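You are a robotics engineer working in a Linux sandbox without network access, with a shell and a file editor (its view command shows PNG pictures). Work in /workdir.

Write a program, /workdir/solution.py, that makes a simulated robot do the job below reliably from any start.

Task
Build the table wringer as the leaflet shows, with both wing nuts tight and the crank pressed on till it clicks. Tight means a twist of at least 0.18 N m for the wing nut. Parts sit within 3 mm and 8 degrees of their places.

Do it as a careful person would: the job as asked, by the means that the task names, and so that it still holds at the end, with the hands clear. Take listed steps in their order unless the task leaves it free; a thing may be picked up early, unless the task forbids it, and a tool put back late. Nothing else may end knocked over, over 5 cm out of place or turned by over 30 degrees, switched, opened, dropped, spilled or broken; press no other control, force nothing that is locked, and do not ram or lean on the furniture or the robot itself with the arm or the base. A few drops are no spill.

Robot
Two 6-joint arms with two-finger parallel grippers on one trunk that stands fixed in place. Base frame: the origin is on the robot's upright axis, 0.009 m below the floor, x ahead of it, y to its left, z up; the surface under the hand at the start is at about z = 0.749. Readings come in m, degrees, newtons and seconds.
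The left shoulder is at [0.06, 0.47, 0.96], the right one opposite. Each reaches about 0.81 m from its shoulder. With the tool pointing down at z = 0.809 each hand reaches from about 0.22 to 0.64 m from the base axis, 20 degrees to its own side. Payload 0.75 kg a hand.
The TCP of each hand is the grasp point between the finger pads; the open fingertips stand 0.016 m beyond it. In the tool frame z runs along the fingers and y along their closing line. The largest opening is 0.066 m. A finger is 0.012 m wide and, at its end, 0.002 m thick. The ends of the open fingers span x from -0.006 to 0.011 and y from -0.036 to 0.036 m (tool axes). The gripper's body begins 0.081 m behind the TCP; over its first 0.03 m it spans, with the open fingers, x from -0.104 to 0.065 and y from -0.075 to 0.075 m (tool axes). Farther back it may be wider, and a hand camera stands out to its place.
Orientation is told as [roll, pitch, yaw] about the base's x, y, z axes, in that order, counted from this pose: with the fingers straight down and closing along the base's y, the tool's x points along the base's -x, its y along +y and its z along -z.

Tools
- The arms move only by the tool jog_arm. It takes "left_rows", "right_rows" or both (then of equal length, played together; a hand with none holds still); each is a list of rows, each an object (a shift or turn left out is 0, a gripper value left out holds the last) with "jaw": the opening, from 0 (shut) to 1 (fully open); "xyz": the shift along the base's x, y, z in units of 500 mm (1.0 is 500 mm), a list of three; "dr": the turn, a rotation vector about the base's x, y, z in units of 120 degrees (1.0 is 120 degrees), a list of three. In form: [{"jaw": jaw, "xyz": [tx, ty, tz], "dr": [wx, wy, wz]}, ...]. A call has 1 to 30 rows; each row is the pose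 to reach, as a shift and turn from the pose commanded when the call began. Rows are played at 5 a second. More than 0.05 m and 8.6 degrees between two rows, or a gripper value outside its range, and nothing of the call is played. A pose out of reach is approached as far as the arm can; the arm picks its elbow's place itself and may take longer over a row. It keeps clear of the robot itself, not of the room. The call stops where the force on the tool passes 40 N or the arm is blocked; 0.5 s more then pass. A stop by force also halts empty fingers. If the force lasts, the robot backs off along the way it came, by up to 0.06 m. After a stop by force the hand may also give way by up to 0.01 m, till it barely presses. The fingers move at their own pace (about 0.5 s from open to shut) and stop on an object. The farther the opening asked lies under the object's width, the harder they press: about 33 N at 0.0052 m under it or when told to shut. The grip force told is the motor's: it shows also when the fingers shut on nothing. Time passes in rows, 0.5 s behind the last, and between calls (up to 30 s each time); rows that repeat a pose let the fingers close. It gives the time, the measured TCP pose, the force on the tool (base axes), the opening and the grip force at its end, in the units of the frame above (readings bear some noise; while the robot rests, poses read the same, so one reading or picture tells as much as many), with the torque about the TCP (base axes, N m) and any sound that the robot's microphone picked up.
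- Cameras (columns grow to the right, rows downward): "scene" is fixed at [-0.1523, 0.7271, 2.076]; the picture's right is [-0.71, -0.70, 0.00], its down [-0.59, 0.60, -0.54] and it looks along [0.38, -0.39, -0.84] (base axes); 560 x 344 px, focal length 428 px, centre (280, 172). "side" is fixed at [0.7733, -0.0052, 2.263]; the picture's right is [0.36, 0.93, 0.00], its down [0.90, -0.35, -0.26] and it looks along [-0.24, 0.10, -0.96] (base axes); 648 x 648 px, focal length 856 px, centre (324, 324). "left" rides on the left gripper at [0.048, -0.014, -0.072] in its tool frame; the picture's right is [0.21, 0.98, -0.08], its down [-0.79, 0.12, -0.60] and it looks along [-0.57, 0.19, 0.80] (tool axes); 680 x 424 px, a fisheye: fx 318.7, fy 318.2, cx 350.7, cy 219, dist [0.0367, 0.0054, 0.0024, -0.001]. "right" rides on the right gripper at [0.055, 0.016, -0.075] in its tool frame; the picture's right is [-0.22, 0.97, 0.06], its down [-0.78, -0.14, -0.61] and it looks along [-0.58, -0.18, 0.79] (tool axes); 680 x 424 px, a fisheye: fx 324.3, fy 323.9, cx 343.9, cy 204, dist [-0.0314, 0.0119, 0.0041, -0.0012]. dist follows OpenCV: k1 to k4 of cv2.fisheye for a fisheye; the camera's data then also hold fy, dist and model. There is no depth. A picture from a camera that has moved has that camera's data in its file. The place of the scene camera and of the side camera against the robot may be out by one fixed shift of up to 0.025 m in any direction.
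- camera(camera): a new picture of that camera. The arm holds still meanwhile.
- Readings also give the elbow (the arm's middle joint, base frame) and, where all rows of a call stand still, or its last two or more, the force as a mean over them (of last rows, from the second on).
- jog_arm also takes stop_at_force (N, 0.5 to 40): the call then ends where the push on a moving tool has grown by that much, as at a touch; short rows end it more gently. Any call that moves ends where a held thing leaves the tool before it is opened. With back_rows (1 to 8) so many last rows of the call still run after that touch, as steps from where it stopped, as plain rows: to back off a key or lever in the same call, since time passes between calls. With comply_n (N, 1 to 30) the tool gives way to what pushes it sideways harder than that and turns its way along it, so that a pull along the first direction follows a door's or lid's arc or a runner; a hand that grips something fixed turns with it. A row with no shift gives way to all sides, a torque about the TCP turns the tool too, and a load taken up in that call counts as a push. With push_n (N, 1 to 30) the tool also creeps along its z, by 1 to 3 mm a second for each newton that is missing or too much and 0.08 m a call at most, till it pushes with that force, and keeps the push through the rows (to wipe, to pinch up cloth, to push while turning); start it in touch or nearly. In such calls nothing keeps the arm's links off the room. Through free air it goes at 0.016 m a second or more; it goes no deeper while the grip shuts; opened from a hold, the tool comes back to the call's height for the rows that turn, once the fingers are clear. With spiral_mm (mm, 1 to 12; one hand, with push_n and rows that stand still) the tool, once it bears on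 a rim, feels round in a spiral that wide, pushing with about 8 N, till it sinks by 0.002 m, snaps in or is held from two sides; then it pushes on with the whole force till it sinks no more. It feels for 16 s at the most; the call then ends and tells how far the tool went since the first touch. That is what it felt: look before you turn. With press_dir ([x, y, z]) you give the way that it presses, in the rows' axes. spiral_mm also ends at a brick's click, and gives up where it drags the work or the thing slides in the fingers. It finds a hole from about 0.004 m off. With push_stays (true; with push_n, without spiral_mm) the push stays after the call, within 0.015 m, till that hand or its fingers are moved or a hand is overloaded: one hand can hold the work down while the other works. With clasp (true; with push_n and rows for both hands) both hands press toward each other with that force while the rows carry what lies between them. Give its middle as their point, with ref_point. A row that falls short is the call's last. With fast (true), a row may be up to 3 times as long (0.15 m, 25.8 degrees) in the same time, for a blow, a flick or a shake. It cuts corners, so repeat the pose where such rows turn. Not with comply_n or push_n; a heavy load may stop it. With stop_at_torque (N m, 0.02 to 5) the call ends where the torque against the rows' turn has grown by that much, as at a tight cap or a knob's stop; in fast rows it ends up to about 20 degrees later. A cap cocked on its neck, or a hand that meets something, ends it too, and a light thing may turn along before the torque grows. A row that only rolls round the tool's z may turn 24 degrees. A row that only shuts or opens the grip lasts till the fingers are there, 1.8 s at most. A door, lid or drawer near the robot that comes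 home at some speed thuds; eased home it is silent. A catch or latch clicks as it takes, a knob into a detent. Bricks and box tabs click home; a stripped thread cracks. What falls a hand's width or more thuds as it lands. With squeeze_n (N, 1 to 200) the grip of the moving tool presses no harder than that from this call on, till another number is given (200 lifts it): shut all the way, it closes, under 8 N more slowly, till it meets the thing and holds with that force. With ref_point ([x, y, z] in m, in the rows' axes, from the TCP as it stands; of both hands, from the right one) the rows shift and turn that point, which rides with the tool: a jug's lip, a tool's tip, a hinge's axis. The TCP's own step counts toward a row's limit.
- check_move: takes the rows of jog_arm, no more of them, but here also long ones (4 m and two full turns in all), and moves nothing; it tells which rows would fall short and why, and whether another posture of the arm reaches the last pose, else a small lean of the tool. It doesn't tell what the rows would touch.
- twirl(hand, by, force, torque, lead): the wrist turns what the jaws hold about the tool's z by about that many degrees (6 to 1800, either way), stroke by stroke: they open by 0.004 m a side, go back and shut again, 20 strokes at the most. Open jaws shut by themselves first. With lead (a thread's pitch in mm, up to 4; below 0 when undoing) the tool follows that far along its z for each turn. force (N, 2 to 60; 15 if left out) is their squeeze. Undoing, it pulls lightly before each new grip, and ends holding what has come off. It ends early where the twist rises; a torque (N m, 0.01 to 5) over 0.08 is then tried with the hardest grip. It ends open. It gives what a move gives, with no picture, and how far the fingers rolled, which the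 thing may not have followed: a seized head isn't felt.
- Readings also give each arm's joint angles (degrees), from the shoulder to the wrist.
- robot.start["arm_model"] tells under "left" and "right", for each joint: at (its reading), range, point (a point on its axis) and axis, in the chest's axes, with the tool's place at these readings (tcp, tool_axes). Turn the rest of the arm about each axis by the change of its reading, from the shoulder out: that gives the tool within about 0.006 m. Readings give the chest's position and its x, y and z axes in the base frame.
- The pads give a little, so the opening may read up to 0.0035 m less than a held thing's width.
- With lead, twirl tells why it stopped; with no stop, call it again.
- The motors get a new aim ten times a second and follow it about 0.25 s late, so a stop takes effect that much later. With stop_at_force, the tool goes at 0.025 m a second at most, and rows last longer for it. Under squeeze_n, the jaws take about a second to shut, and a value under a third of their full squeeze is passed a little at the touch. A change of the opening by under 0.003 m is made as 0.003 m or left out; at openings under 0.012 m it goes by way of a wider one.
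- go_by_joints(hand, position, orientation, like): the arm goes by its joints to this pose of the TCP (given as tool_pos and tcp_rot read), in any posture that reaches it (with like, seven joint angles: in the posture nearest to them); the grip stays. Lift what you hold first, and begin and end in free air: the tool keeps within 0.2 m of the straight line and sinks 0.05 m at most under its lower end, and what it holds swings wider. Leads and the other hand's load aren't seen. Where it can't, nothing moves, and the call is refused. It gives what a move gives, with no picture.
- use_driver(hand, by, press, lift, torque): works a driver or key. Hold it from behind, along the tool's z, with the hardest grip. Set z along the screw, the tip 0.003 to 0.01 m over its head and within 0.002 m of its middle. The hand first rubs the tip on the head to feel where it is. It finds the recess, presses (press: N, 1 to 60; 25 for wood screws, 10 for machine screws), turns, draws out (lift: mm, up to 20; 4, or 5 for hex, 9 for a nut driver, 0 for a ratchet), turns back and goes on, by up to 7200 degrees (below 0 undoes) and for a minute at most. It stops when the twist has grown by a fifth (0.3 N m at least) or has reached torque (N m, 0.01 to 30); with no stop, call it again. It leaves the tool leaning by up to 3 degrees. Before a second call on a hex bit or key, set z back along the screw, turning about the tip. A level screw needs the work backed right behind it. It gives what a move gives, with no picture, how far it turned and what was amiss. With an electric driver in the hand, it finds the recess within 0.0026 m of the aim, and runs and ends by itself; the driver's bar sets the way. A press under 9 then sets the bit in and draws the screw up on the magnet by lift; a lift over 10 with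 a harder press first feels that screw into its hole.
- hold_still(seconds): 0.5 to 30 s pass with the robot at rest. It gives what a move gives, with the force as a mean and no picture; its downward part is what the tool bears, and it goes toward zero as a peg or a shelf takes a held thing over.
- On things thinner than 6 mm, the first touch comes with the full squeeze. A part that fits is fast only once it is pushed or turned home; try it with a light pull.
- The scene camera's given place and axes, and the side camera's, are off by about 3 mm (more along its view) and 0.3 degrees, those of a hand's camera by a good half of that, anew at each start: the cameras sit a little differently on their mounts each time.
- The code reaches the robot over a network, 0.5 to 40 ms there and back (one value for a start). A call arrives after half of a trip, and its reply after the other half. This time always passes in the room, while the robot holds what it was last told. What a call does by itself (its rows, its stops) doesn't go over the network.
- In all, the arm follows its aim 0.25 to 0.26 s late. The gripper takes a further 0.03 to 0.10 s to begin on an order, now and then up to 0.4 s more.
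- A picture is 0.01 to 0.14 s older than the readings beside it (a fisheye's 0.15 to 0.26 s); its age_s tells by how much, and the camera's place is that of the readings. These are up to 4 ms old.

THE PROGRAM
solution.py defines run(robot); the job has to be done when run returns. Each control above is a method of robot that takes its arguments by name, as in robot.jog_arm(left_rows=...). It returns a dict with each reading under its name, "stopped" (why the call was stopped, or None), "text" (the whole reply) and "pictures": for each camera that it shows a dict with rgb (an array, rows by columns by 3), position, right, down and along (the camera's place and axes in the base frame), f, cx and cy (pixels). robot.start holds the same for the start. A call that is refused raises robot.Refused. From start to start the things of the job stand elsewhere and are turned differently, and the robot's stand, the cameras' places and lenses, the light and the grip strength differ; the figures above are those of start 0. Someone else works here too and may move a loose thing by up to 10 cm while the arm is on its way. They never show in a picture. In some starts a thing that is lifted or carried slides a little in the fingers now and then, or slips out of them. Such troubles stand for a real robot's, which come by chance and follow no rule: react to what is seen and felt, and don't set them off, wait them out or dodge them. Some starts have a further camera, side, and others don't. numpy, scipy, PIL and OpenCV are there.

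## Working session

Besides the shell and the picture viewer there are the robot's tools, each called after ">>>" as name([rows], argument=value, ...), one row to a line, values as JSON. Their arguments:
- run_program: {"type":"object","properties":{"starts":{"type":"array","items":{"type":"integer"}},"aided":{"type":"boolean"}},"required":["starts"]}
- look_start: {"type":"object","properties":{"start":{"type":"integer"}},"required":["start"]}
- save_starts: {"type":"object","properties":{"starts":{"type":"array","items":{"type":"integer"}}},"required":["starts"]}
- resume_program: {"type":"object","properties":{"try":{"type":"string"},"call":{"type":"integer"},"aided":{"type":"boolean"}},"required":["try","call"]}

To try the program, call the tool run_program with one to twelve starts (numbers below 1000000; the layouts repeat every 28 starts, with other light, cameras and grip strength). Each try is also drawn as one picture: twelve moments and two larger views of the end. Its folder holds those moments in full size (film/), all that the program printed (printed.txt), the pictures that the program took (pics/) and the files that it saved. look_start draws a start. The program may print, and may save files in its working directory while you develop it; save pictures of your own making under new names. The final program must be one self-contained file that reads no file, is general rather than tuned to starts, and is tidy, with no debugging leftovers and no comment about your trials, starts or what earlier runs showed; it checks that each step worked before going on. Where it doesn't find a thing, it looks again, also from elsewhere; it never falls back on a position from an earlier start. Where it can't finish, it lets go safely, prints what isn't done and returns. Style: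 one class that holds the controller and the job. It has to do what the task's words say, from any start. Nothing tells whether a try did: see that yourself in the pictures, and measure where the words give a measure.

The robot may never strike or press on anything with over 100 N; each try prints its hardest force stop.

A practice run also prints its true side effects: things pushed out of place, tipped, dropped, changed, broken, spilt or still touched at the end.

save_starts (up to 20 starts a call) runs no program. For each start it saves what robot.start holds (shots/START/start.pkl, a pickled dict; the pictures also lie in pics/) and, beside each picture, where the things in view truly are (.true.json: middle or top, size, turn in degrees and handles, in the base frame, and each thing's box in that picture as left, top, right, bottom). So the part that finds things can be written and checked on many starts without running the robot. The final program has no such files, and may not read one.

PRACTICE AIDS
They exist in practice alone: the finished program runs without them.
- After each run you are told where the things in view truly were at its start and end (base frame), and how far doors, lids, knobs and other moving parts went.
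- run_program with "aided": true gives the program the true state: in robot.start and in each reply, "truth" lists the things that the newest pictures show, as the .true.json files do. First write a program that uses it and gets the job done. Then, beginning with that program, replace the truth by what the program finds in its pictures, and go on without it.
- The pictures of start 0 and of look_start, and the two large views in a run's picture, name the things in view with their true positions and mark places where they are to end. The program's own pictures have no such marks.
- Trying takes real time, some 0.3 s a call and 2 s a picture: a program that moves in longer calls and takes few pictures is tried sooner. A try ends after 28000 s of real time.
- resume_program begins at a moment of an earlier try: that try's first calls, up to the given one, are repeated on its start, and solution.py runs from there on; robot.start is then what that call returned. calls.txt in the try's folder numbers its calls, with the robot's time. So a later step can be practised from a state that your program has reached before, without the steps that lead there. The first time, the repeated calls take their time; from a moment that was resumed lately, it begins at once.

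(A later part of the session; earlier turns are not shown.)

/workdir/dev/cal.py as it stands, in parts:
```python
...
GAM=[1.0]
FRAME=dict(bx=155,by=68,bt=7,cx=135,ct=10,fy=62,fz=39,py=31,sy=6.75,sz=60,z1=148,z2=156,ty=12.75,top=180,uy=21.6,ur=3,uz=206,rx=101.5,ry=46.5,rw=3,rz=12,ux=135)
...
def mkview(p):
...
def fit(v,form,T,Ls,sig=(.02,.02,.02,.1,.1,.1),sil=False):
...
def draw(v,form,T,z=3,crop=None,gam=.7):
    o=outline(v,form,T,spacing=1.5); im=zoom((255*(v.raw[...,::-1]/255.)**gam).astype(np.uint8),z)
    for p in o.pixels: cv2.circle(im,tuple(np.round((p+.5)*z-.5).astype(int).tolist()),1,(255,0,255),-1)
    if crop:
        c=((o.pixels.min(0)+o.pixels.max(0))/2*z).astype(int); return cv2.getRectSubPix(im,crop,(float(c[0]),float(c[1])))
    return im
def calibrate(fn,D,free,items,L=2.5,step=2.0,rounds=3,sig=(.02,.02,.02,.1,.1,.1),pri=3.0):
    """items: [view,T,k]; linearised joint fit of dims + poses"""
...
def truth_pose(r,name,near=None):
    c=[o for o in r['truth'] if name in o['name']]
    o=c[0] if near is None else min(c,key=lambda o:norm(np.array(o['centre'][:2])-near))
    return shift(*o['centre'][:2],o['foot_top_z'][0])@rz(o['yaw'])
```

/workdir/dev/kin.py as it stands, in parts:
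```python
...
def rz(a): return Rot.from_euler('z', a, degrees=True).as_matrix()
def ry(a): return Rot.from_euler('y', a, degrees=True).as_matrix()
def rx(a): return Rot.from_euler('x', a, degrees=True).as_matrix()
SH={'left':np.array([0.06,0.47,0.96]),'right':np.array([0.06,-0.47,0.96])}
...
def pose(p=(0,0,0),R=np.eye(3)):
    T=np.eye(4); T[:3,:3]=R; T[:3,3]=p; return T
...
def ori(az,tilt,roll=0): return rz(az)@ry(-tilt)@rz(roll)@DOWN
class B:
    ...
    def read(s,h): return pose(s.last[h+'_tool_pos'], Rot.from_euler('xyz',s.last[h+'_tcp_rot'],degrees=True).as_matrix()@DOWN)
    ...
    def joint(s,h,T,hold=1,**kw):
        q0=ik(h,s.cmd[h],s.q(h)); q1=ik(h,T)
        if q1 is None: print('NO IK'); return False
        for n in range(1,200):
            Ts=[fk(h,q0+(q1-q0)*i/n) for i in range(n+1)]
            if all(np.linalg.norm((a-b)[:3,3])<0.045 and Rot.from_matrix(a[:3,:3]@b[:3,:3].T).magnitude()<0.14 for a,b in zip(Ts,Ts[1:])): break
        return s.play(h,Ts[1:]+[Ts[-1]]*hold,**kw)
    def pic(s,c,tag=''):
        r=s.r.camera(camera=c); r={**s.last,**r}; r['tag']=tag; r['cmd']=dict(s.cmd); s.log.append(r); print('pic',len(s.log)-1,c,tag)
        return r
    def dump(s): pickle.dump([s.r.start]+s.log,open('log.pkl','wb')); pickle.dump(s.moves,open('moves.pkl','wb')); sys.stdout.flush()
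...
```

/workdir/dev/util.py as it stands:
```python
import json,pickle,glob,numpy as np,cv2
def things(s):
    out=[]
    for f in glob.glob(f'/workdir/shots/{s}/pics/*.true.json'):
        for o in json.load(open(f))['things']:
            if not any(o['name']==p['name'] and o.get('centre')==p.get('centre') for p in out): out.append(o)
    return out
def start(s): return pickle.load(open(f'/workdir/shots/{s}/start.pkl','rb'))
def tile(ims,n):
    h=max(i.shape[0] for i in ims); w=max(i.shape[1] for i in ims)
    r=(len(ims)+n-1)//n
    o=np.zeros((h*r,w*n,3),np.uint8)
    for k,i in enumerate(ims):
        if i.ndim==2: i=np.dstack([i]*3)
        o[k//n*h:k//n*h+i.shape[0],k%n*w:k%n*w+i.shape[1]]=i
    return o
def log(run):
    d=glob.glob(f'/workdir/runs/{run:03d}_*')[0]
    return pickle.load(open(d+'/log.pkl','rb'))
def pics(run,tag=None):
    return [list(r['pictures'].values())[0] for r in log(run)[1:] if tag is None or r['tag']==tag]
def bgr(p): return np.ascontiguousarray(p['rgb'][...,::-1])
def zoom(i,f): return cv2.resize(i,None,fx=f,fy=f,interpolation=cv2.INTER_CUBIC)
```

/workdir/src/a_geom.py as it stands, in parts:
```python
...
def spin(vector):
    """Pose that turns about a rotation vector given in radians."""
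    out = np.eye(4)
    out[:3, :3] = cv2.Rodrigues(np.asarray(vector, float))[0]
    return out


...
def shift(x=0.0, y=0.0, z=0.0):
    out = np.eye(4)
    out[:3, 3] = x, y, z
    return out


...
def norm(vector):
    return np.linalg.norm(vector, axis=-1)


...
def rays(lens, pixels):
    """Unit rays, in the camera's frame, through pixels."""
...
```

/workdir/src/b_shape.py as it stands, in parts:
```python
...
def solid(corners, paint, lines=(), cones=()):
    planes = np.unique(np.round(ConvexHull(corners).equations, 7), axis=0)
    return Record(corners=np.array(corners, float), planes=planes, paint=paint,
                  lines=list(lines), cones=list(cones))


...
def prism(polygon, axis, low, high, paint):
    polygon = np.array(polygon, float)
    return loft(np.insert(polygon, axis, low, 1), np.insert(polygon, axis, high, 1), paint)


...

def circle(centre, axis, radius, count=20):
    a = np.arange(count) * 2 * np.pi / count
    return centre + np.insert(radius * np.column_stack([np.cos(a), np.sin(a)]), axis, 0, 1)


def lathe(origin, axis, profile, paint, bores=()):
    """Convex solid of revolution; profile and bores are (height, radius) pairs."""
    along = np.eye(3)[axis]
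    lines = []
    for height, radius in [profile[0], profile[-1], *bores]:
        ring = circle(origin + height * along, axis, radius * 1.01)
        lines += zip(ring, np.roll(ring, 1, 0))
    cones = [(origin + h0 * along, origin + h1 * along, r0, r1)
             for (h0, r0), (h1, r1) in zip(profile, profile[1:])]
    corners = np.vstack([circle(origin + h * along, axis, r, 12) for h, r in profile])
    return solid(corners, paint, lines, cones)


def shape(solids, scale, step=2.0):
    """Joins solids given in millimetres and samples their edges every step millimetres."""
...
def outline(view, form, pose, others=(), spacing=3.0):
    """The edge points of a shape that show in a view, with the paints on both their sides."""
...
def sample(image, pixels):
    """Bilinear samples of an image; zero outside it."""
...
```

```bash
cd /workdir/dev; cat >> cal.py <<'E'
GAM[0]=2.2
FRAME.update(fz=40,ty=13,uy=21.5,rz=13,top=179.7)
WOOD=dict(ox=15.5,ix=10.75,oy=17,wy=6,wz=15,h=20)
def wood(**d):
    d=Record(**d); S=[box(-d.ox,d.ox,-d.wy,d.wy,0,d.wz,'wood')]
    for e in (1,-1):
        for s in (1,-1): S.append(box(e*d.ix,e*d.ox,s*d.wy,s*d.oy,0,d.h,'wood'))
    return S
BRASS=dict(ox=15.5,ix=10.75,oy=17,wy=6,h=36,pr=3,ph=46)
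def brass(**d):
    d=Record(**d); S=[box(-d.ix,d.ix,-d.wy,d.wy,0,d.h,'brass'),lathe((0,0,0),2,[(d.h,d.pr),(d.ph,d.pr)],'brass')]
    for e in (1,-1): S.append(box(e*d.ix,e*d.ox,-d.oy,d.oy,0,d.h,'brass'))
    return S
BUF=dict(r=10.5,h=19,b=4.25)
def buf(**d):
    d=Record(**d); return [lathe((0,0,0),2,[(0,d.r),(d.h,d.r)],'red',[(d.h,d.b),(0,d.b)])]
CRANK=dict(hr=13,hl=28,a0=23,a1=28,aw=8,al=66,gx=58,g0=28,r0=7.5,g1=48,r1=10,g2=68,r2=10.5,g3=88,r3=8)
def crank(**d):
    d=Record(**d); return [lathe((0,0,0),2,[(0,d.hr),(d.hl,d.hr)],'green'),box(0,d.al,-d.aw,d.aw,d.a0,d.a1,'green'),lathe((d.gx,0,0),2,[(d.g0,d.r0),(d.g1,d.r1),(d.g2,d.r2),(d.g3,d.r3)],'red')]
NUT=dict(r0=7.2,r1=6,h=12,t=1.5,y1=6,z1=2,y2=17,z2=12,y3=18,z3=19,y4=14,z4=21,y5=5,z5=11)
def nut(**d):
    d=Record(**d); S=[lathe((0,0,0),2,[(0,d.r0),(d.h,d.r1)],'steel',[(0,3.5),(d.h,3.5)])]
    for s in (1,-1): S.append(prism([(s*d.y1,d.z1),(s*d.y2,d.z2),(s*d.y3,d.z3),(s*d.y4,d.z4),(s*d.y5,d.z5)],0,-d.t,d.t,'steel'))
    return S
_m=measure
def nogreen():
    global measure
    measure=lambda v,o,L:_m(v,o,L,False)
def slide(v,form,T,R=45):
    o=outline(v,form,T,spacing=2); im=np.log(cv2.GaussianBlur(v.raw.astype(np.float32),(0,0),1.5)+20)
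    gx=cv2.Sobel(im,-1,1,0); gy=cv2.Sobel(im,-1,0,1)
    d=np.stack(np.meshgrid(np.arange(-R,R+1,1.5),np.arange(-R,R+1,1.5)),-1).reshape(-1,2); px=o.pixels[None]+d[:,None]
    a,b=sample(gx,px),sample(gy,px); n=o.normals[None]
    g=norm(a*n[...,:1]+b*n[...,1:]); t=norm(b*n[...,:1]-a*n[...,1:]); sc=((g-t)/(g+t+0.2)).mean(1)
    c=o.pixels.mean(0); r0,r1=rays(v.lens,c),rays(v.lens,c+d[sc.argmax()])
    return spin(np.cross(r0,r1))@T
E
cat > c4.py <<'E'
import cal
from cal import *
nogreen(); ims=[]; k=.942
for tag,name,near,fn,D,fix,X in (('wood','bearing',(0.418,-0.541),wood,WOOD,['oy'],np.eye(4)),('brass','brass',(0.28,-0.431),brass,BRASS,['oy'],np.eye(4)),('buf','buffer',(0.262,-0.345),buf,BUF,['r','h'],np.eye(4)),('crank','crank',None,crank,CRANK,['hr'],shift(z=.0125)@rx(94)@shift(-.0275*k,0,-.044*k)),('nut','nut',(0.329,0.353),nut,NUT,['y3'],None)):
    D={n:v+np.random.rand()*.01 for n,v in D.items()}; items=[]; form=shape(fn(**D),k,1)
    for r in log(5)[1:]:
        if r['tag']!=tag: continue
        v=mkview(list(r['pictures'].values())[0]); W=truth_pose(r,name,near)
        best=None
        for Y in ([X] if X is not None else [shift(z=.007)@rz(a)@ry(90)@rz(b)@shift(z=-.01) for a in range(0,360,20) for b in (-10,10)]):
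            T=slide(v,form,inv(v.pose)@W@Y); T,sc=fit(v,form,T,[6,4,3,2],sig=(.01,.01,.005,.05,.05,.1))
            if best is None or sc>best[1]: best=(T,sc,Y)
        X=best[2]; items.append([v,best[0],k])
    free=[n for n in D if n not in fix]
    D=calibrate(fn,D,free,items,L=4,step=1,rounds=4,pri=1)
    D=calibrate(fn,D,free,items,L=2,step=1,rounds=4,pri=1)
    form=shape(fn(**D),k,1)
    ims+=[draw(items[i][0],form,items[i][1],2 if tag=='crank' else 4,(470,470)) for i in ((1,3,5) if tag!='buf' else ())]
    if tag=='nut': print([(v.pose@T)[2,:3] for v,T,_ in items])
cv2.imwrite('a.png',tile(ims,4))
E
python3 c4.py | awk 'NR%2==0 || NR>10'
```

```text
score 0.62 ox=15.58(0.08) ix=10.98(0.07) wy=5.99(0.05) wz=15.80(0.27) h=19.85(0.29)
score 0.66 ox=15.69(0.09) ix=11.06(0.07) wy=5.76(0.06) h=32.99(0.50) pr=3.39(0.09) ph=44.15(0.59)
score 0.73 b=4.26(1.00)
score 0.56 hl=28.54(0.20) a0=23.41(0.18) a1=28.79(0.19) aw=8.00(0.21) al=64.43(0.41) gx=56.52(0.35) g0=27.99(0.53) r0=8.38(0.20) g1=48.71(0.87) r1=10.83(0.13) g2=68.59(0.96) r2=11.04(0.15) g3=89.02(0.49) r3=9.47(0.20)
score 0.49 r0=7.63(0.23) r1=7.03(0.29) h=12.31(0.23) t=1.57(0.27) y1=7.06(0.67) z1=0.95(0.78) y2=16.49(0.38) z2=12.09(0.49) z3=19.86(0.39) y4=13.72(0.33) z4=20.91(0.37) y5=5.62(0.66) z5=10.47(0.80)
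[array([-0.99, -0.11, -0.04]), array([-1.  , -0.07,  0.03]), array([-0.99,  0.15, -0.04]), array([-0.99, -0.09, -0.11]), array([-0.98, -0.18, -0.04]), array([-0.99, -0.11,  0.03]), array([-0.99, -0.04, -0.09])]
```

View /workdir/dev/a.png

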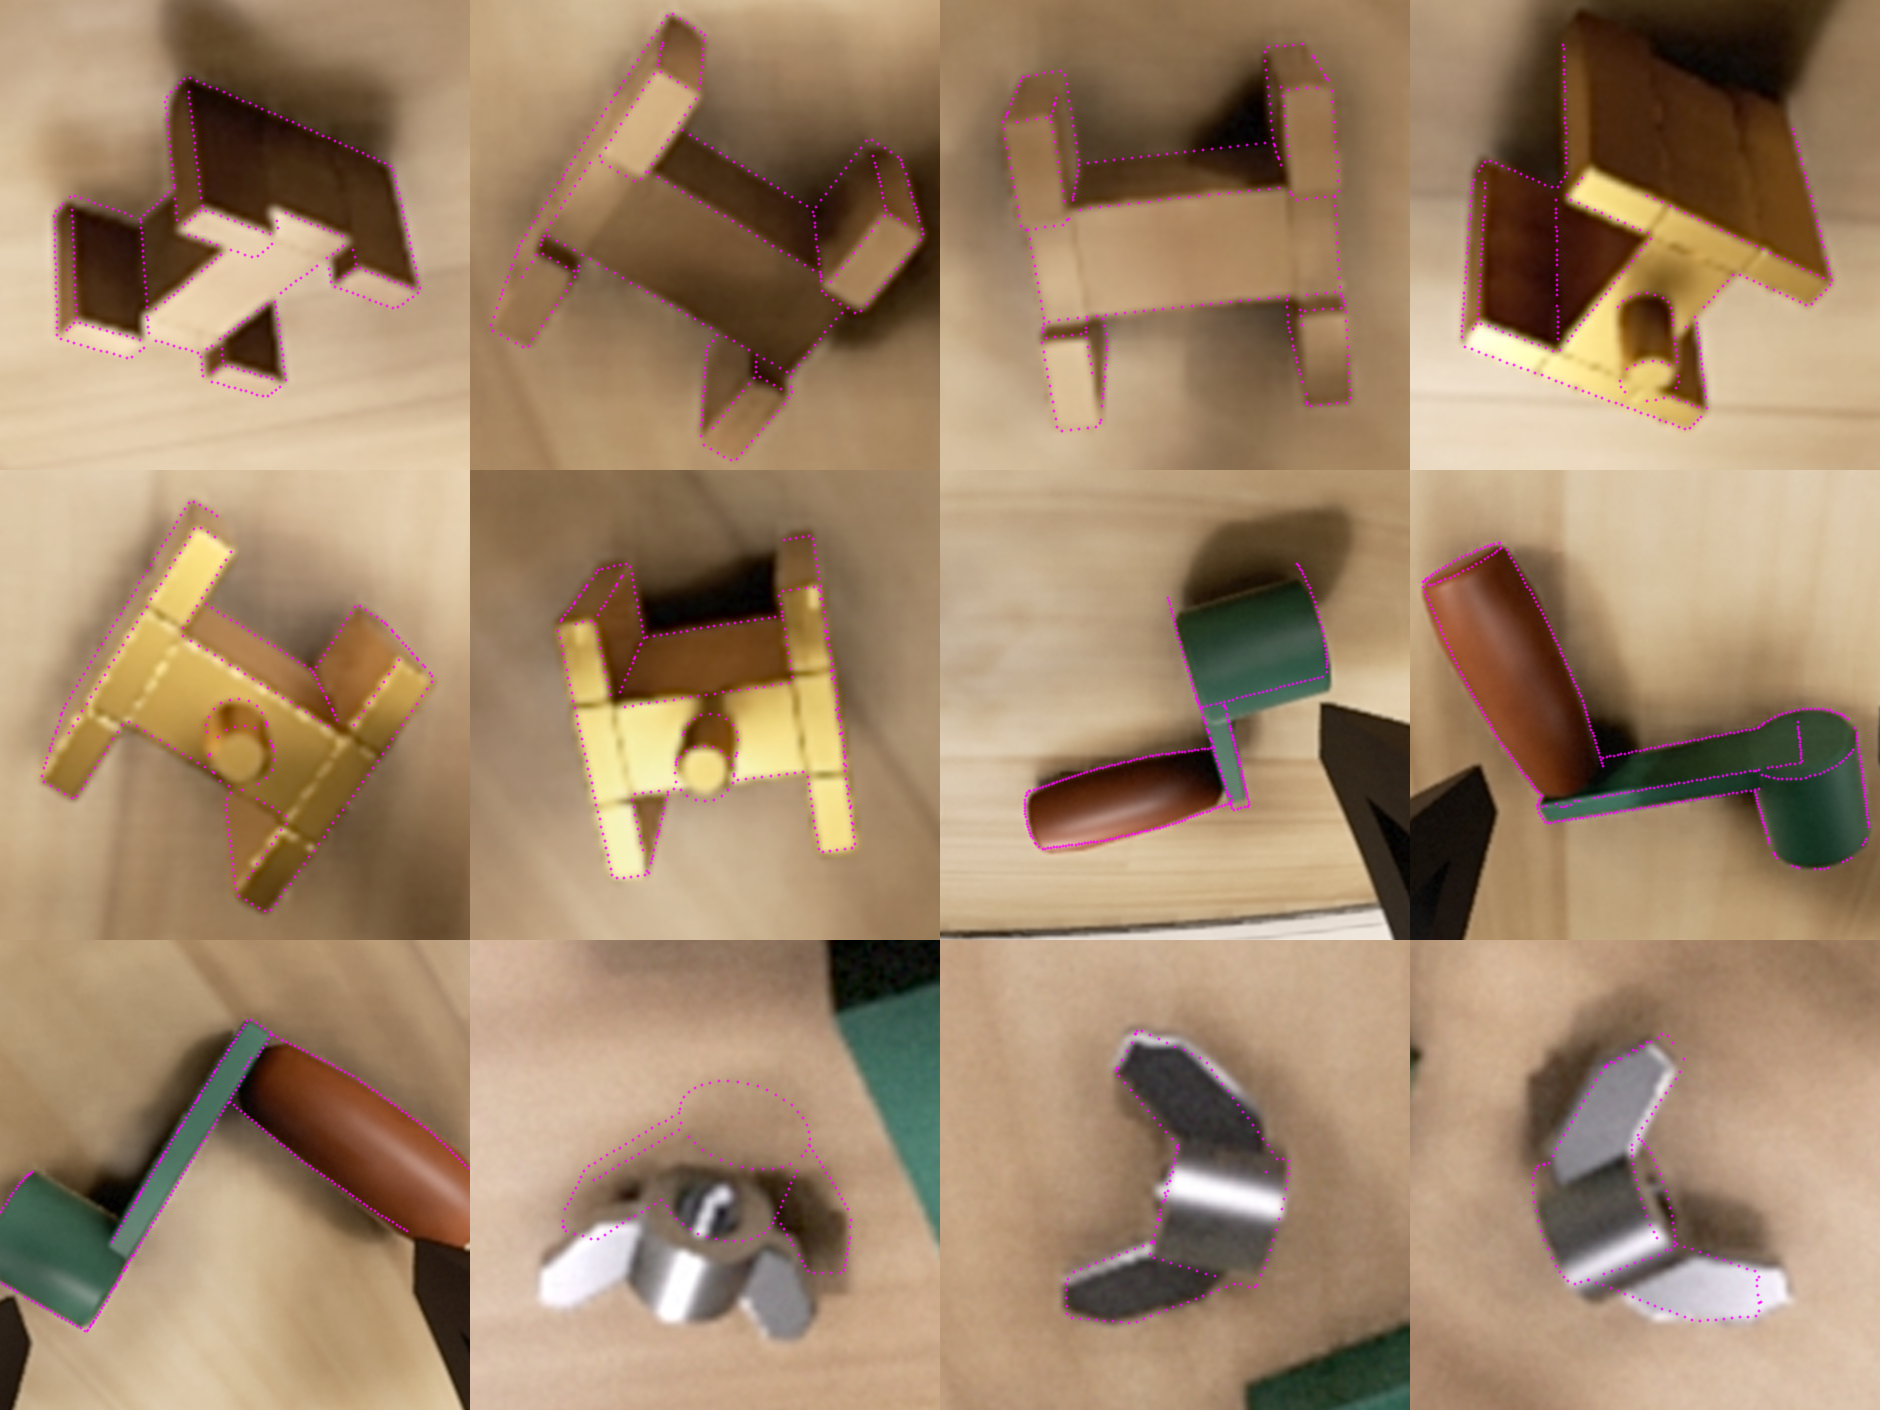

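```bash
cd /workdir
python3 - <<'E'
s=open('src/b_shape.py').read()
s=s.replace("def circle(centre, axis, radius, count=20):","def circle(centre, axis, radius, count):")
s=s.replace("    lines = []\n    for height","    count = round(8 * max(radius for _, radius in profile) ** 0.5)\n    lines = []\n    for height")
s=s.replace("radius * 1.01)","radius, count)").replace("axis, r, 12)","axis, r, count)")
s=s.replace("    planes = np.unique(np.round(ConvexHull(corners).equations, 7), axis=0)\n","    planes = ConvexHull(corners).equations\n    planes = planes[np.unique(np.round(planes, 5), axis=0, return_index=True)[1]]\n")
open('src/b_shape.py','w').write(s)
E
cat dev/kin.py - > solution.py <<'E'
def run(robot):
    b=B(robot); t0=time.time()
    def P(h,az,r,z,tilt,roll=0):
        a=az*(1 if h=='left' else -1)
        return pose([0.06+r*np.cos(np.radians(a)),SH[h][1]+r*np.sin(np.radians(a)),z],ori(a,tilt,roll*(1 if h=='left' else -1)))
    b.joint('right',P('right',5,0.24,1.08,-5))
    b.joint('left',P('left',15,0.24,1.08,-5))
    for h in ('left','right'):
        for v in [(15,.24,1.08,-5,0),(20,.40,1.08,0,0),(15,.52,1.10,15,-10),(-22,.50,1.09,15,10),(-45,.50,1.08,8,25),(-35,.38,1.08,0,10),(-60,.33,1.08,-5,30)]:
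            if h=='right' and v[0]>0: v=(v[0]-15,)+v[1:]
            b.joint(h,P(h,*v)); b.pic(h,'survey')
        b.joint(h,P(h,5,0.24,1.08,-5))
    b.pic('scene','end')
    try: b.pic('side','end')
    except robot.Refused: pass
    print('real',t0,time.time()-t0); b.dump()
E
```

```text
(no output)
```

>>> run_program(starts=[3,8,10,12,17,20], aided=true)

```text
start 3: the program ran to its end; ended at 33 s after 34 calls; force stops 0; side effects: none; picture: runs/008_start3/film.png
truly, at the start (base frame, m): green wringer frame middle [0.597, 0.199, 0.856], turned -176.0 degrees; white drip pan middle [0.471, 0.496, 0.755], turned -5.0 degrees; wooden bearing block middle [0.538, -0.102, 0.756], turned 109.0 degrees; wooden bearing block middle [0.282, 0.401, 0.756], turned 38.0 degrees; brass pressure block middle [0.568, -0.025, 0.77], turned -171.0 degrees; brass pressure block middle [0.433, 0.052, 0.77], turned -112.0 degrees; red rubber buffer middle [0.332, -0.26, 0.756], turned 152.0 degrees; red rubber buffer middle [0.504, 0.019, 0.756], turned -168.0 degrees; cream drive roller middle [0.328, 0.163, 0.773], turned -178.0 degrees; grey top roller middle [0.26, 0.179, 0.773], turned -2.0 degrees; green top bar middle [0.489, 0.691, 0.753], turned 173.0 degrees; wing nut middle [0.209, 0.553, 0.753], turned 139.0 degrees; wing nut middle [0.4, -0.257, 0.753], turned 48.0 degrees; green wringer crank middle [0.377, -0.129, 0.759], turned -25.0 degrees; wooden roller rest middle [0.287, 0.175, 0.76], turned -88.0 degrees; wringer leaflet middle [0.734, -0.199, 0.876], turned -89.0 degrees
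truly, at the end (base frame, m): green wringer frame middle [0.597, 0.199, 0.856], turned -176.0 degrees; white drip pan middle [0.471, 0.496, 0.755], turned -5.0 degrees; wooden bearing block middle [0.538, -0.102, 0.756], turned 109.0 degrees; wooden bearing block middle [0.282, 0.401, 0.756], turned 38.0 degrees; brass pressure block middle [0.568, -0.025, 0.77], turned -171.0 degrees; brass pressure block middle [0.433, 0.052, 0.77], turned -112.0 degrees; red rubber buffer middle [0.332, -0.26, 0.756], turned 152.0 degrees; red rubber buffer middle [0.504, 0.019, 0.756], turned -168.0 degrees; cream drive roller middle [0.328, 0.163, 0.773], turned -178.0 degrees; grey top roller middle [0.26, 0.179, 0.773], turned -2.0 degrees; green top bar middle [0.489, 0.691, 0.753], turned 173.0 degrees; wing nut middle [0.209, 0.553, 0.753], turned 139.0 degrees; wing nut middle [0.4, -0.257, 0.753], turned 48.0 degrees; green wringer crank middle [0.377, -0.129, 0.759], turned -25.0 degrees

start 8: the program ran to its end; ended at 33 s after 34 calls; force stops 0; side effects: none; picture: runs/008_start8/film.png
truly, at the start (base frame, m): green wringer frame middle [0.529, 0.019, 0.831], turned -109.0 degrees; white drip pan middle [0.601, 0.274, 0.743], turned -171.0 degrees; wooden bearing block middle [0.442, -0.245, 0.744], turned 176.0 degrees; wooden bearing block middle [0.518, -0.2, 0.744], turned -168.0 degrees; brass pressure block middle [0.621, -0.364, 0.756], turned -176.0 degrees; brass pressure block middle [0.594, -0.183, 0.756], turned -150.0 degrees; red rubber buffer middle [0.548, -0.52, 0.743], turned 0.0 degrees; red rubber buffer middle [0.401, 0.162, 0.743], turned -94.0 degrees; cream drive roller middle [0.311, -0.1, 0.758],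 turned 3.0 degrees; grey top roller middle [0.38, -0.108, 0.758], turned 3.0 degrees; green top bar middle [0.604, 0.515, 0.741], turned -2.0 degrees; wing nut middle [0.663, -0.211, 0.741], turned 108.0 degrees; wing nut middle [0.416, 0.282, 0.741], turned -139.0 degrees; green wringer crank middle [0.457, -0.374, 0.746], turned 18.0 degrees; wooden roller rest middle [0.346, -0.099, 0.747], turned -87.0 degrees; wringer leaflet middle [0.806, -0.382, 0.869], turned -92.0 degrees
truly, at the end (base frame, m): green wringer frame middle [0.529, 0.019, 0.831], turned -109.0 degrees; white drip pan middle [0.601, 0.274, 0.743], turned -171.0 degrees; wooden bearing block middle [0.442, -0.245, 0.744], turned 176.0 degrees; wooden bearing block middle [0.518, -0.2, 0.744], turned -168.0 degrees; brass pressure block middle [0.621, -0.364, 0.756], turned -176.0 degrees; brass pressure block middle [0.594, -0.183, 0.756], turned -150.0 degrees; red rubber buffer middle [0.548, -0.52, 0.743], turned 0.0 degrees; red rubber buffer middle [0.401, 0.162, 0.743], turned -94.0 degrees; cream drive roller middle [0.311, -0.1, 0.758], turned 3.0 degrees; grey top roller middle [0.38, -0.108, 0.758], turned 3.0 degrees; green top bar middle [0.604, 0.515, 0.741], turned -2.0 degrees; wing nut middle [0.663, -0.211, 0.741], turned 108.0 degrees; wing nut middle [0.416, 0.282, 0.741], turned -139.0 degrees; green wringer crank middle [0.457, -0.374, 0.746], turned 18.0 degrees

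start 10: the program ran to its end; ended at 33 s after 34 calls; force stops 0; side effects: none; picture: runs/008_start10/film.png
truly, at the start (base frame, m): green wringer frame middle [0.577, -0.001, 0.845], turned 36.0 degrees; white drip pan middle [0.521, 0.204, 0.75], turned -179.0 degrees; wooden bearing block middle [0.346, -0.427, 0.751], turned -63.0 degrees; wooden bearing block middle [0.396, 0.27, 0.751], turned 146.0 degrees; brass pressure block middle [0.31, -0.304, 0.764], turned 104.0 degrees; brass pressure block middle [0.244, -0.319, 0.764], turned -160.0 degrees; red rubber buffer middle [0.417, -0.296, 0.75], turned 87.0 degrees; red rubber buffer middle [0.435, -0.225, 0.75], turned -26.0 degrees; cream drive roller middle [0.35, -0.08, 0.767], turned -16.0 degrees; grey top roller middle [0.284, -0.048, 0.767], turned -16.0 degrees; green top bar middle [0.512, 0.348, 0.748], turned -16.0 degrees; wing nut middle [0.328, 0.239, 0.748], turned 172.0 degrees; wing nut middle [0.593, -0.385, 0.748], turned 84.0 degrees; green wringer crank middle [0.472, -0.362, 0.754], turned -21.0 degrees; wooden roller rest middle [0.32, -0.059, 0.755], turned -106.0 degrees
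truly, at the end (base frame, m): green wringer frame middle [0.577, -0.001, 0.845], turned 36.0 degrees; white drip pan middle [0.521, 0.204, 0.75], turned -179.0 degrees; wooden bearing block middle [0.346, -0.427, 0.751], turned -63.0 degrees; wooden bearing block middle [0.396, 0.27, 0.751], turned 146.0 degrees; brass pressure block middle [0.31, -0.304, 0.764], turned 104.0 degrees; brass pressure block middle [0.244, -0.319, 0.764], turned -160.0 degrees; red rubber buffer middle [0.417, -0.296, 0.75], turned 87.0 degrees; red rubber buffer middle [0.435, -0.225, 0.75], turned -26.0 degrees; cream drive roller middle [0.35, -0.08, 0.767], turned -16.0 degrees; grey top roller middle [0.284, -0.048, 0.767], turned -16.0 degrees; green top bar middle [0.512, 0.348, 0.748], turned -16.0 degrees; wing nut middle [0.328, 0.239, 0.748], turned 172.0 degrees; wing nut middle [0.593, -0.385, 0.748], turned 84.0 degrees; green wringer crank middle [0.472, -0.362, 0.754], turned -21.0 degrees

start 12: the program ran to its end; ended at 33 s after 34 calls; force stops 0; side effects: none; picture: runs/008_start12/film.png
truly, at the start (base frame, m): green wringer frame middle [0.567, 0.266, 0.835], turned 93.0 degrees; white drip pan middle [0.636, 0.558, 0.741], turned 8.0 degrees; wooden bearing block middle [0.507, 0.494, 0.742], turned -73.0 degrees; wooden bearing block middle [0.485, -0.263, 0.742], turned -140.0 degrees; brass pressure block middle [0.36, -0.167, 0.755], turned -86.0 degrees; brass pressure block middle [0.706, 0.198, 0.755], turned 116.0 degrees; red rubber buffer middle [0.577, 0.085, 0.742], turned 102.0 degrees; red rubber buffer middle [0.579, 0.775, 0.742], turned 168.0 degrees; cream drive roller middle [0.441, 0.27, 0.758], turned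 3.0 degrees; grey top roller middle [0.369, 0.278, 0.758], turned -177.0 degrees; green top bar middle [0.632, 0.677, 0.739], turned 20.0 degrees; wing nut middle [0.578, -0.191, 0.74], turned 93.0 degrees; wing nut middle [0.395, -0.027, 0.74], turned 16.0 degrees; green wringer crank middle [0.49, -0.017, 0.745], turned 18.0 degrees; wooden roller rest middle [0.406, 0.28, 0.746], turned -87.0 degrees
truly, at the end (base frame, m): green wringer frame middle [0.567, 0.266, 0.835], turned 93.0 degrees; white drip pan middle [0.636, 0.558, 0.741], turned 8.0 degrees; wooden bearing block middle [0.507, 0.494, 0.742], turned -73.0 degrees; wooden bearing block middle [0.485, -0.263, 0.742], turned -140.0 degrees; brass pressure block middle [0.36, -0.167, 0.755], turned -86.0 degrees; brass pressure block middle [0.706, 0.198, 0.755], turned 116.0 degrees; red rubber buffer middle [0.577, 0.085, 0.742], turned 102.0 degrees; red rubber buffer middle [0.579, 0.775, 0.742], turned 168.0 degrees; cream drive roller middle [0.441, 0.27, 0.758], turned 3.0 degrees; grey top roller middle [0.369, 0.278, 0.758], turned -177.0 degrees; green top bar middle [0.632, 0.677, 0.739], turned 20.0 degrees; wing nut middle [0.578, -0.191, 0.74], turned 93.0 degrees; wing nut middle [0.395, -0.027, 0.74], turned 16.0 degrees; green wringer crank middle [0.49, -0.017, 0.745], turned 18.0 degrees; wooden roller rest middle [0.406, 0.28, 0.746], turned -87.0 degrees

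start 17: the program ran to its end; ended at 34 s after 34 calls; force stops 0; side effects: none; picture: runs/008_start17/film.png
truly, at the start (base frame, m): green wringer frame middle [0.475, 0.173, 0.839], turned -79.0 degrees; white drip pan middle [0.485, 0.397, 0.75], turned 175.0 degrees; wooden bearing block middle [0.421, -0.072, 0.751], turned 50.0 degrees; wooden bearing block middle [0.255, -0.242, 0.751], turned -173.0 degrees; brass pressure block middle [0.588, -0.281, 0.764], turned 12.0 degrees; brass pressure block middle [0.616, 0.014, 0.764], turned 168.0 degrees; red rubber buffer middle [0.514, -0.067, 0.751], turned -93.0 degrees; red rubber buffer middle [0.347, 0.576, 0.751], turned 37.0 degrees; cream drive roller middle [0.329, 0.173, 0.766], turned -4.0 degrees; grey top roller middle [0.262, 0.19, 0.766], turned 176.0 degrees; green top bar middle [0.645, 0.64, 0.749], turned 63.0 degrees; wing nut middle [0.358, 0.412, 0.749], turned 34.0 degrees; wing nut middle [0.616, -0.075, 0.749], turned 136.0 degrees; green wringer crank middle [0.528, -0.15, 0.754], turned 39.0 degrees; wooden roller rest middle [0.297, 0.187, 0.755], turned -94.0 degrees
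truly, at the end (base frame, m): green wringer frame middle [0.475, 0.173, 0.839], turned -79.0 degrees; white drip pan middle [0.485, 0.397, 0.75], turned 175.0 degrees; wooden bearing block middle [0.421, -0.072, 0.751], turned 50.0 degrees; wooden bearing block middle [0.255, -0.242, 0.751], turned -173.0 degrees; brass pressure block middle [0.588, -0.281, 0.764], turned 12.0 degrees; brass pressure block middle [0.616, 0.014, 0.764], turned 168.0 degrees; red rubber buffer middle [0.514, -0.067, 0.751], turned -93.0 degrees; red rubber buffer middle [0.347, 0.576, 0.751], turned 37.0 degrees; cream drive roller middle [0.329, 0.173, 0.766], turned -4.0 degrees; grey top roller middle [0.262, 0.19, 0.766], turned 176.0 degrees; green top bar middle [0.645, 0.64, 0.749], turned 63.0 degrees; wing nut middle [0.358, 0.412, 0.749], turned 34.0 degrees; wing nut middle [0.616, -0.075, 0.749], turned 136.0 degrees; green wringer crank middle [0.528, -0.15, 0.754], turned 39.0 degrees; wooden roller rest middle [0.297, 0.187, 0.755], turned -94.0 degrees

start 20: the program ran to its end; ended at 33 s after 34 calls; force stops 0; side effects: none; picture: runs/008_start20/film.png
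truly, at the start (base frame, m): green wringer frame middle [0.625, 0.071, 0.834], turned -78.0 degrees; white drip pan middle [0.607, 0.304, 0.745], turned -162.0 degrees; wooden bearing block middle [0.528, 0.549, 0.746], turned -169.0 degrees; wooden bearing block middle [0.617, -0.125, 0.746], turned 109.0 degrees; brass pressure block middle [0.424, -0.209, 0.758], turned 139.0 degrees; brass pressure block middle [0.51, -0.143, 0.758], turned -35.0 degrees; red rubber buffer middle [0.447, 0.414, 0.746], turned -173.0 degrees; red rubber buffer middle [0.463, -0.323, 0.746], turned 8.0 degrees; cream drive roller middle [0.481, 0.07, 0.761], turned -7.0 degrees; grey top roller middle [0.403, 0.076, 0.761], turned 177.0 degrees; green top bar middle [0.753, 0.5, 0.743], turned -87.0 degrees; wing nut middle [0.534, -0.306, 0.744], turned -90.0 degrees; wing nut middle [0.577, -0.162, 0.744], turned 31.0 degrees; green wringer crank middle [0.614, -0.315, 0.749], turned 16.0 degrees; wooden roller rest middle [0.438, 0.075, 0.75], turned -93.0 degrees
truly, at the end (base frame, m): green wringer frame middle [0.625, 0.071, 0.834], turned -78.0 degrees; white drip pan middle [0.607, 0.304, 0.745], turned -162.0 degrees; wooden bearing block middle [0.528, 0.549, 0.746], turned -169.0 degrees; wooden bearing block middle [0.617, -0.125, 0.746], turned 109.0 degrees; brass pressure block middle [0.424, -0.209, 0.758], turned 139.0 degrees; brass pressure block middle [0.51, -0.143, 0.758], turned -35.0 degrees; red rubber buffer middle [0.447, 0.414, 0.746], turned -173.0 degrees; red rubber buffer middle [0.463, -0.323, 0.746], turned 8.0 degrees; cream drive roller middle [0.481, 0.07, 0.761], turned -7.0 degrees; grey top roller middle [0.403, 0.076, 0.761],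 turned 177.0 degrees; green top bar middle [0.753, 0.5, 0.743], turned -87.0 degrees; wing nut middle [0.534, -0.306, 0.744], turned -90.0 degrees; wing nut middle [0.577, -0.162, 0.744], turned 31.0 degrees; green wringer crank middle [0.614, -0.315, 0.749], turned 16.0 degrees
```

```bash
cd /workdir; grep -h -E "^real|NO IK" runs/*/out.txt; ls runs
```

```text
real 1799072069.9756782 33.99630546569824
real 1799072063.8680313 34.1509792804718
real 1799072063.4685996 34.56891584396362
real 1799072083.2244017 32.70808029174805
real 1799072065.380499 33.12052392959595
real 1799072084.555697 32.66233587265015
002_start1
004_start2
005_start2
006_start18
007_start13
008_start10
008_start12
008_start17
008_start20
008_start3
008_start8
```

```bash
cd /workdir && ls && ls runs && wc -l src/* dev/*
```

```text
dev
pics
runs
shots
solution.py
src
start0
002_start1
004_start2
005_start2
006_start18
007_start13
008_start10
008_start12
008_start17
008_start20
008_start3
008_start8
      136 src/a_geom.py
      144 src/b_shape.py
    14465 dev/a.png
    10957 dev/b.png
       41 dev/base0.py
       17 dev/c1.py
       15 dev/c2.py
       18 dev/c3.py
       20 dev/c4.py
      125 dev/cal.py
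   948344 dev/frame_items.pkl
   948346 dev/frame_items2.pkl
       69 dev/kin.py
       24 dev/plan_view.py
    12463 dev/scene0.png
    12317 dev/scene1.png
     4252 dev/scene2.png
    12857 dev/side0.png
    13286 dev/side1.png
    13744 dev/side2.png
    13469 dev/side3.png
     8727 dev/side4.png
       23 dev/util.py
  2013859 total
```

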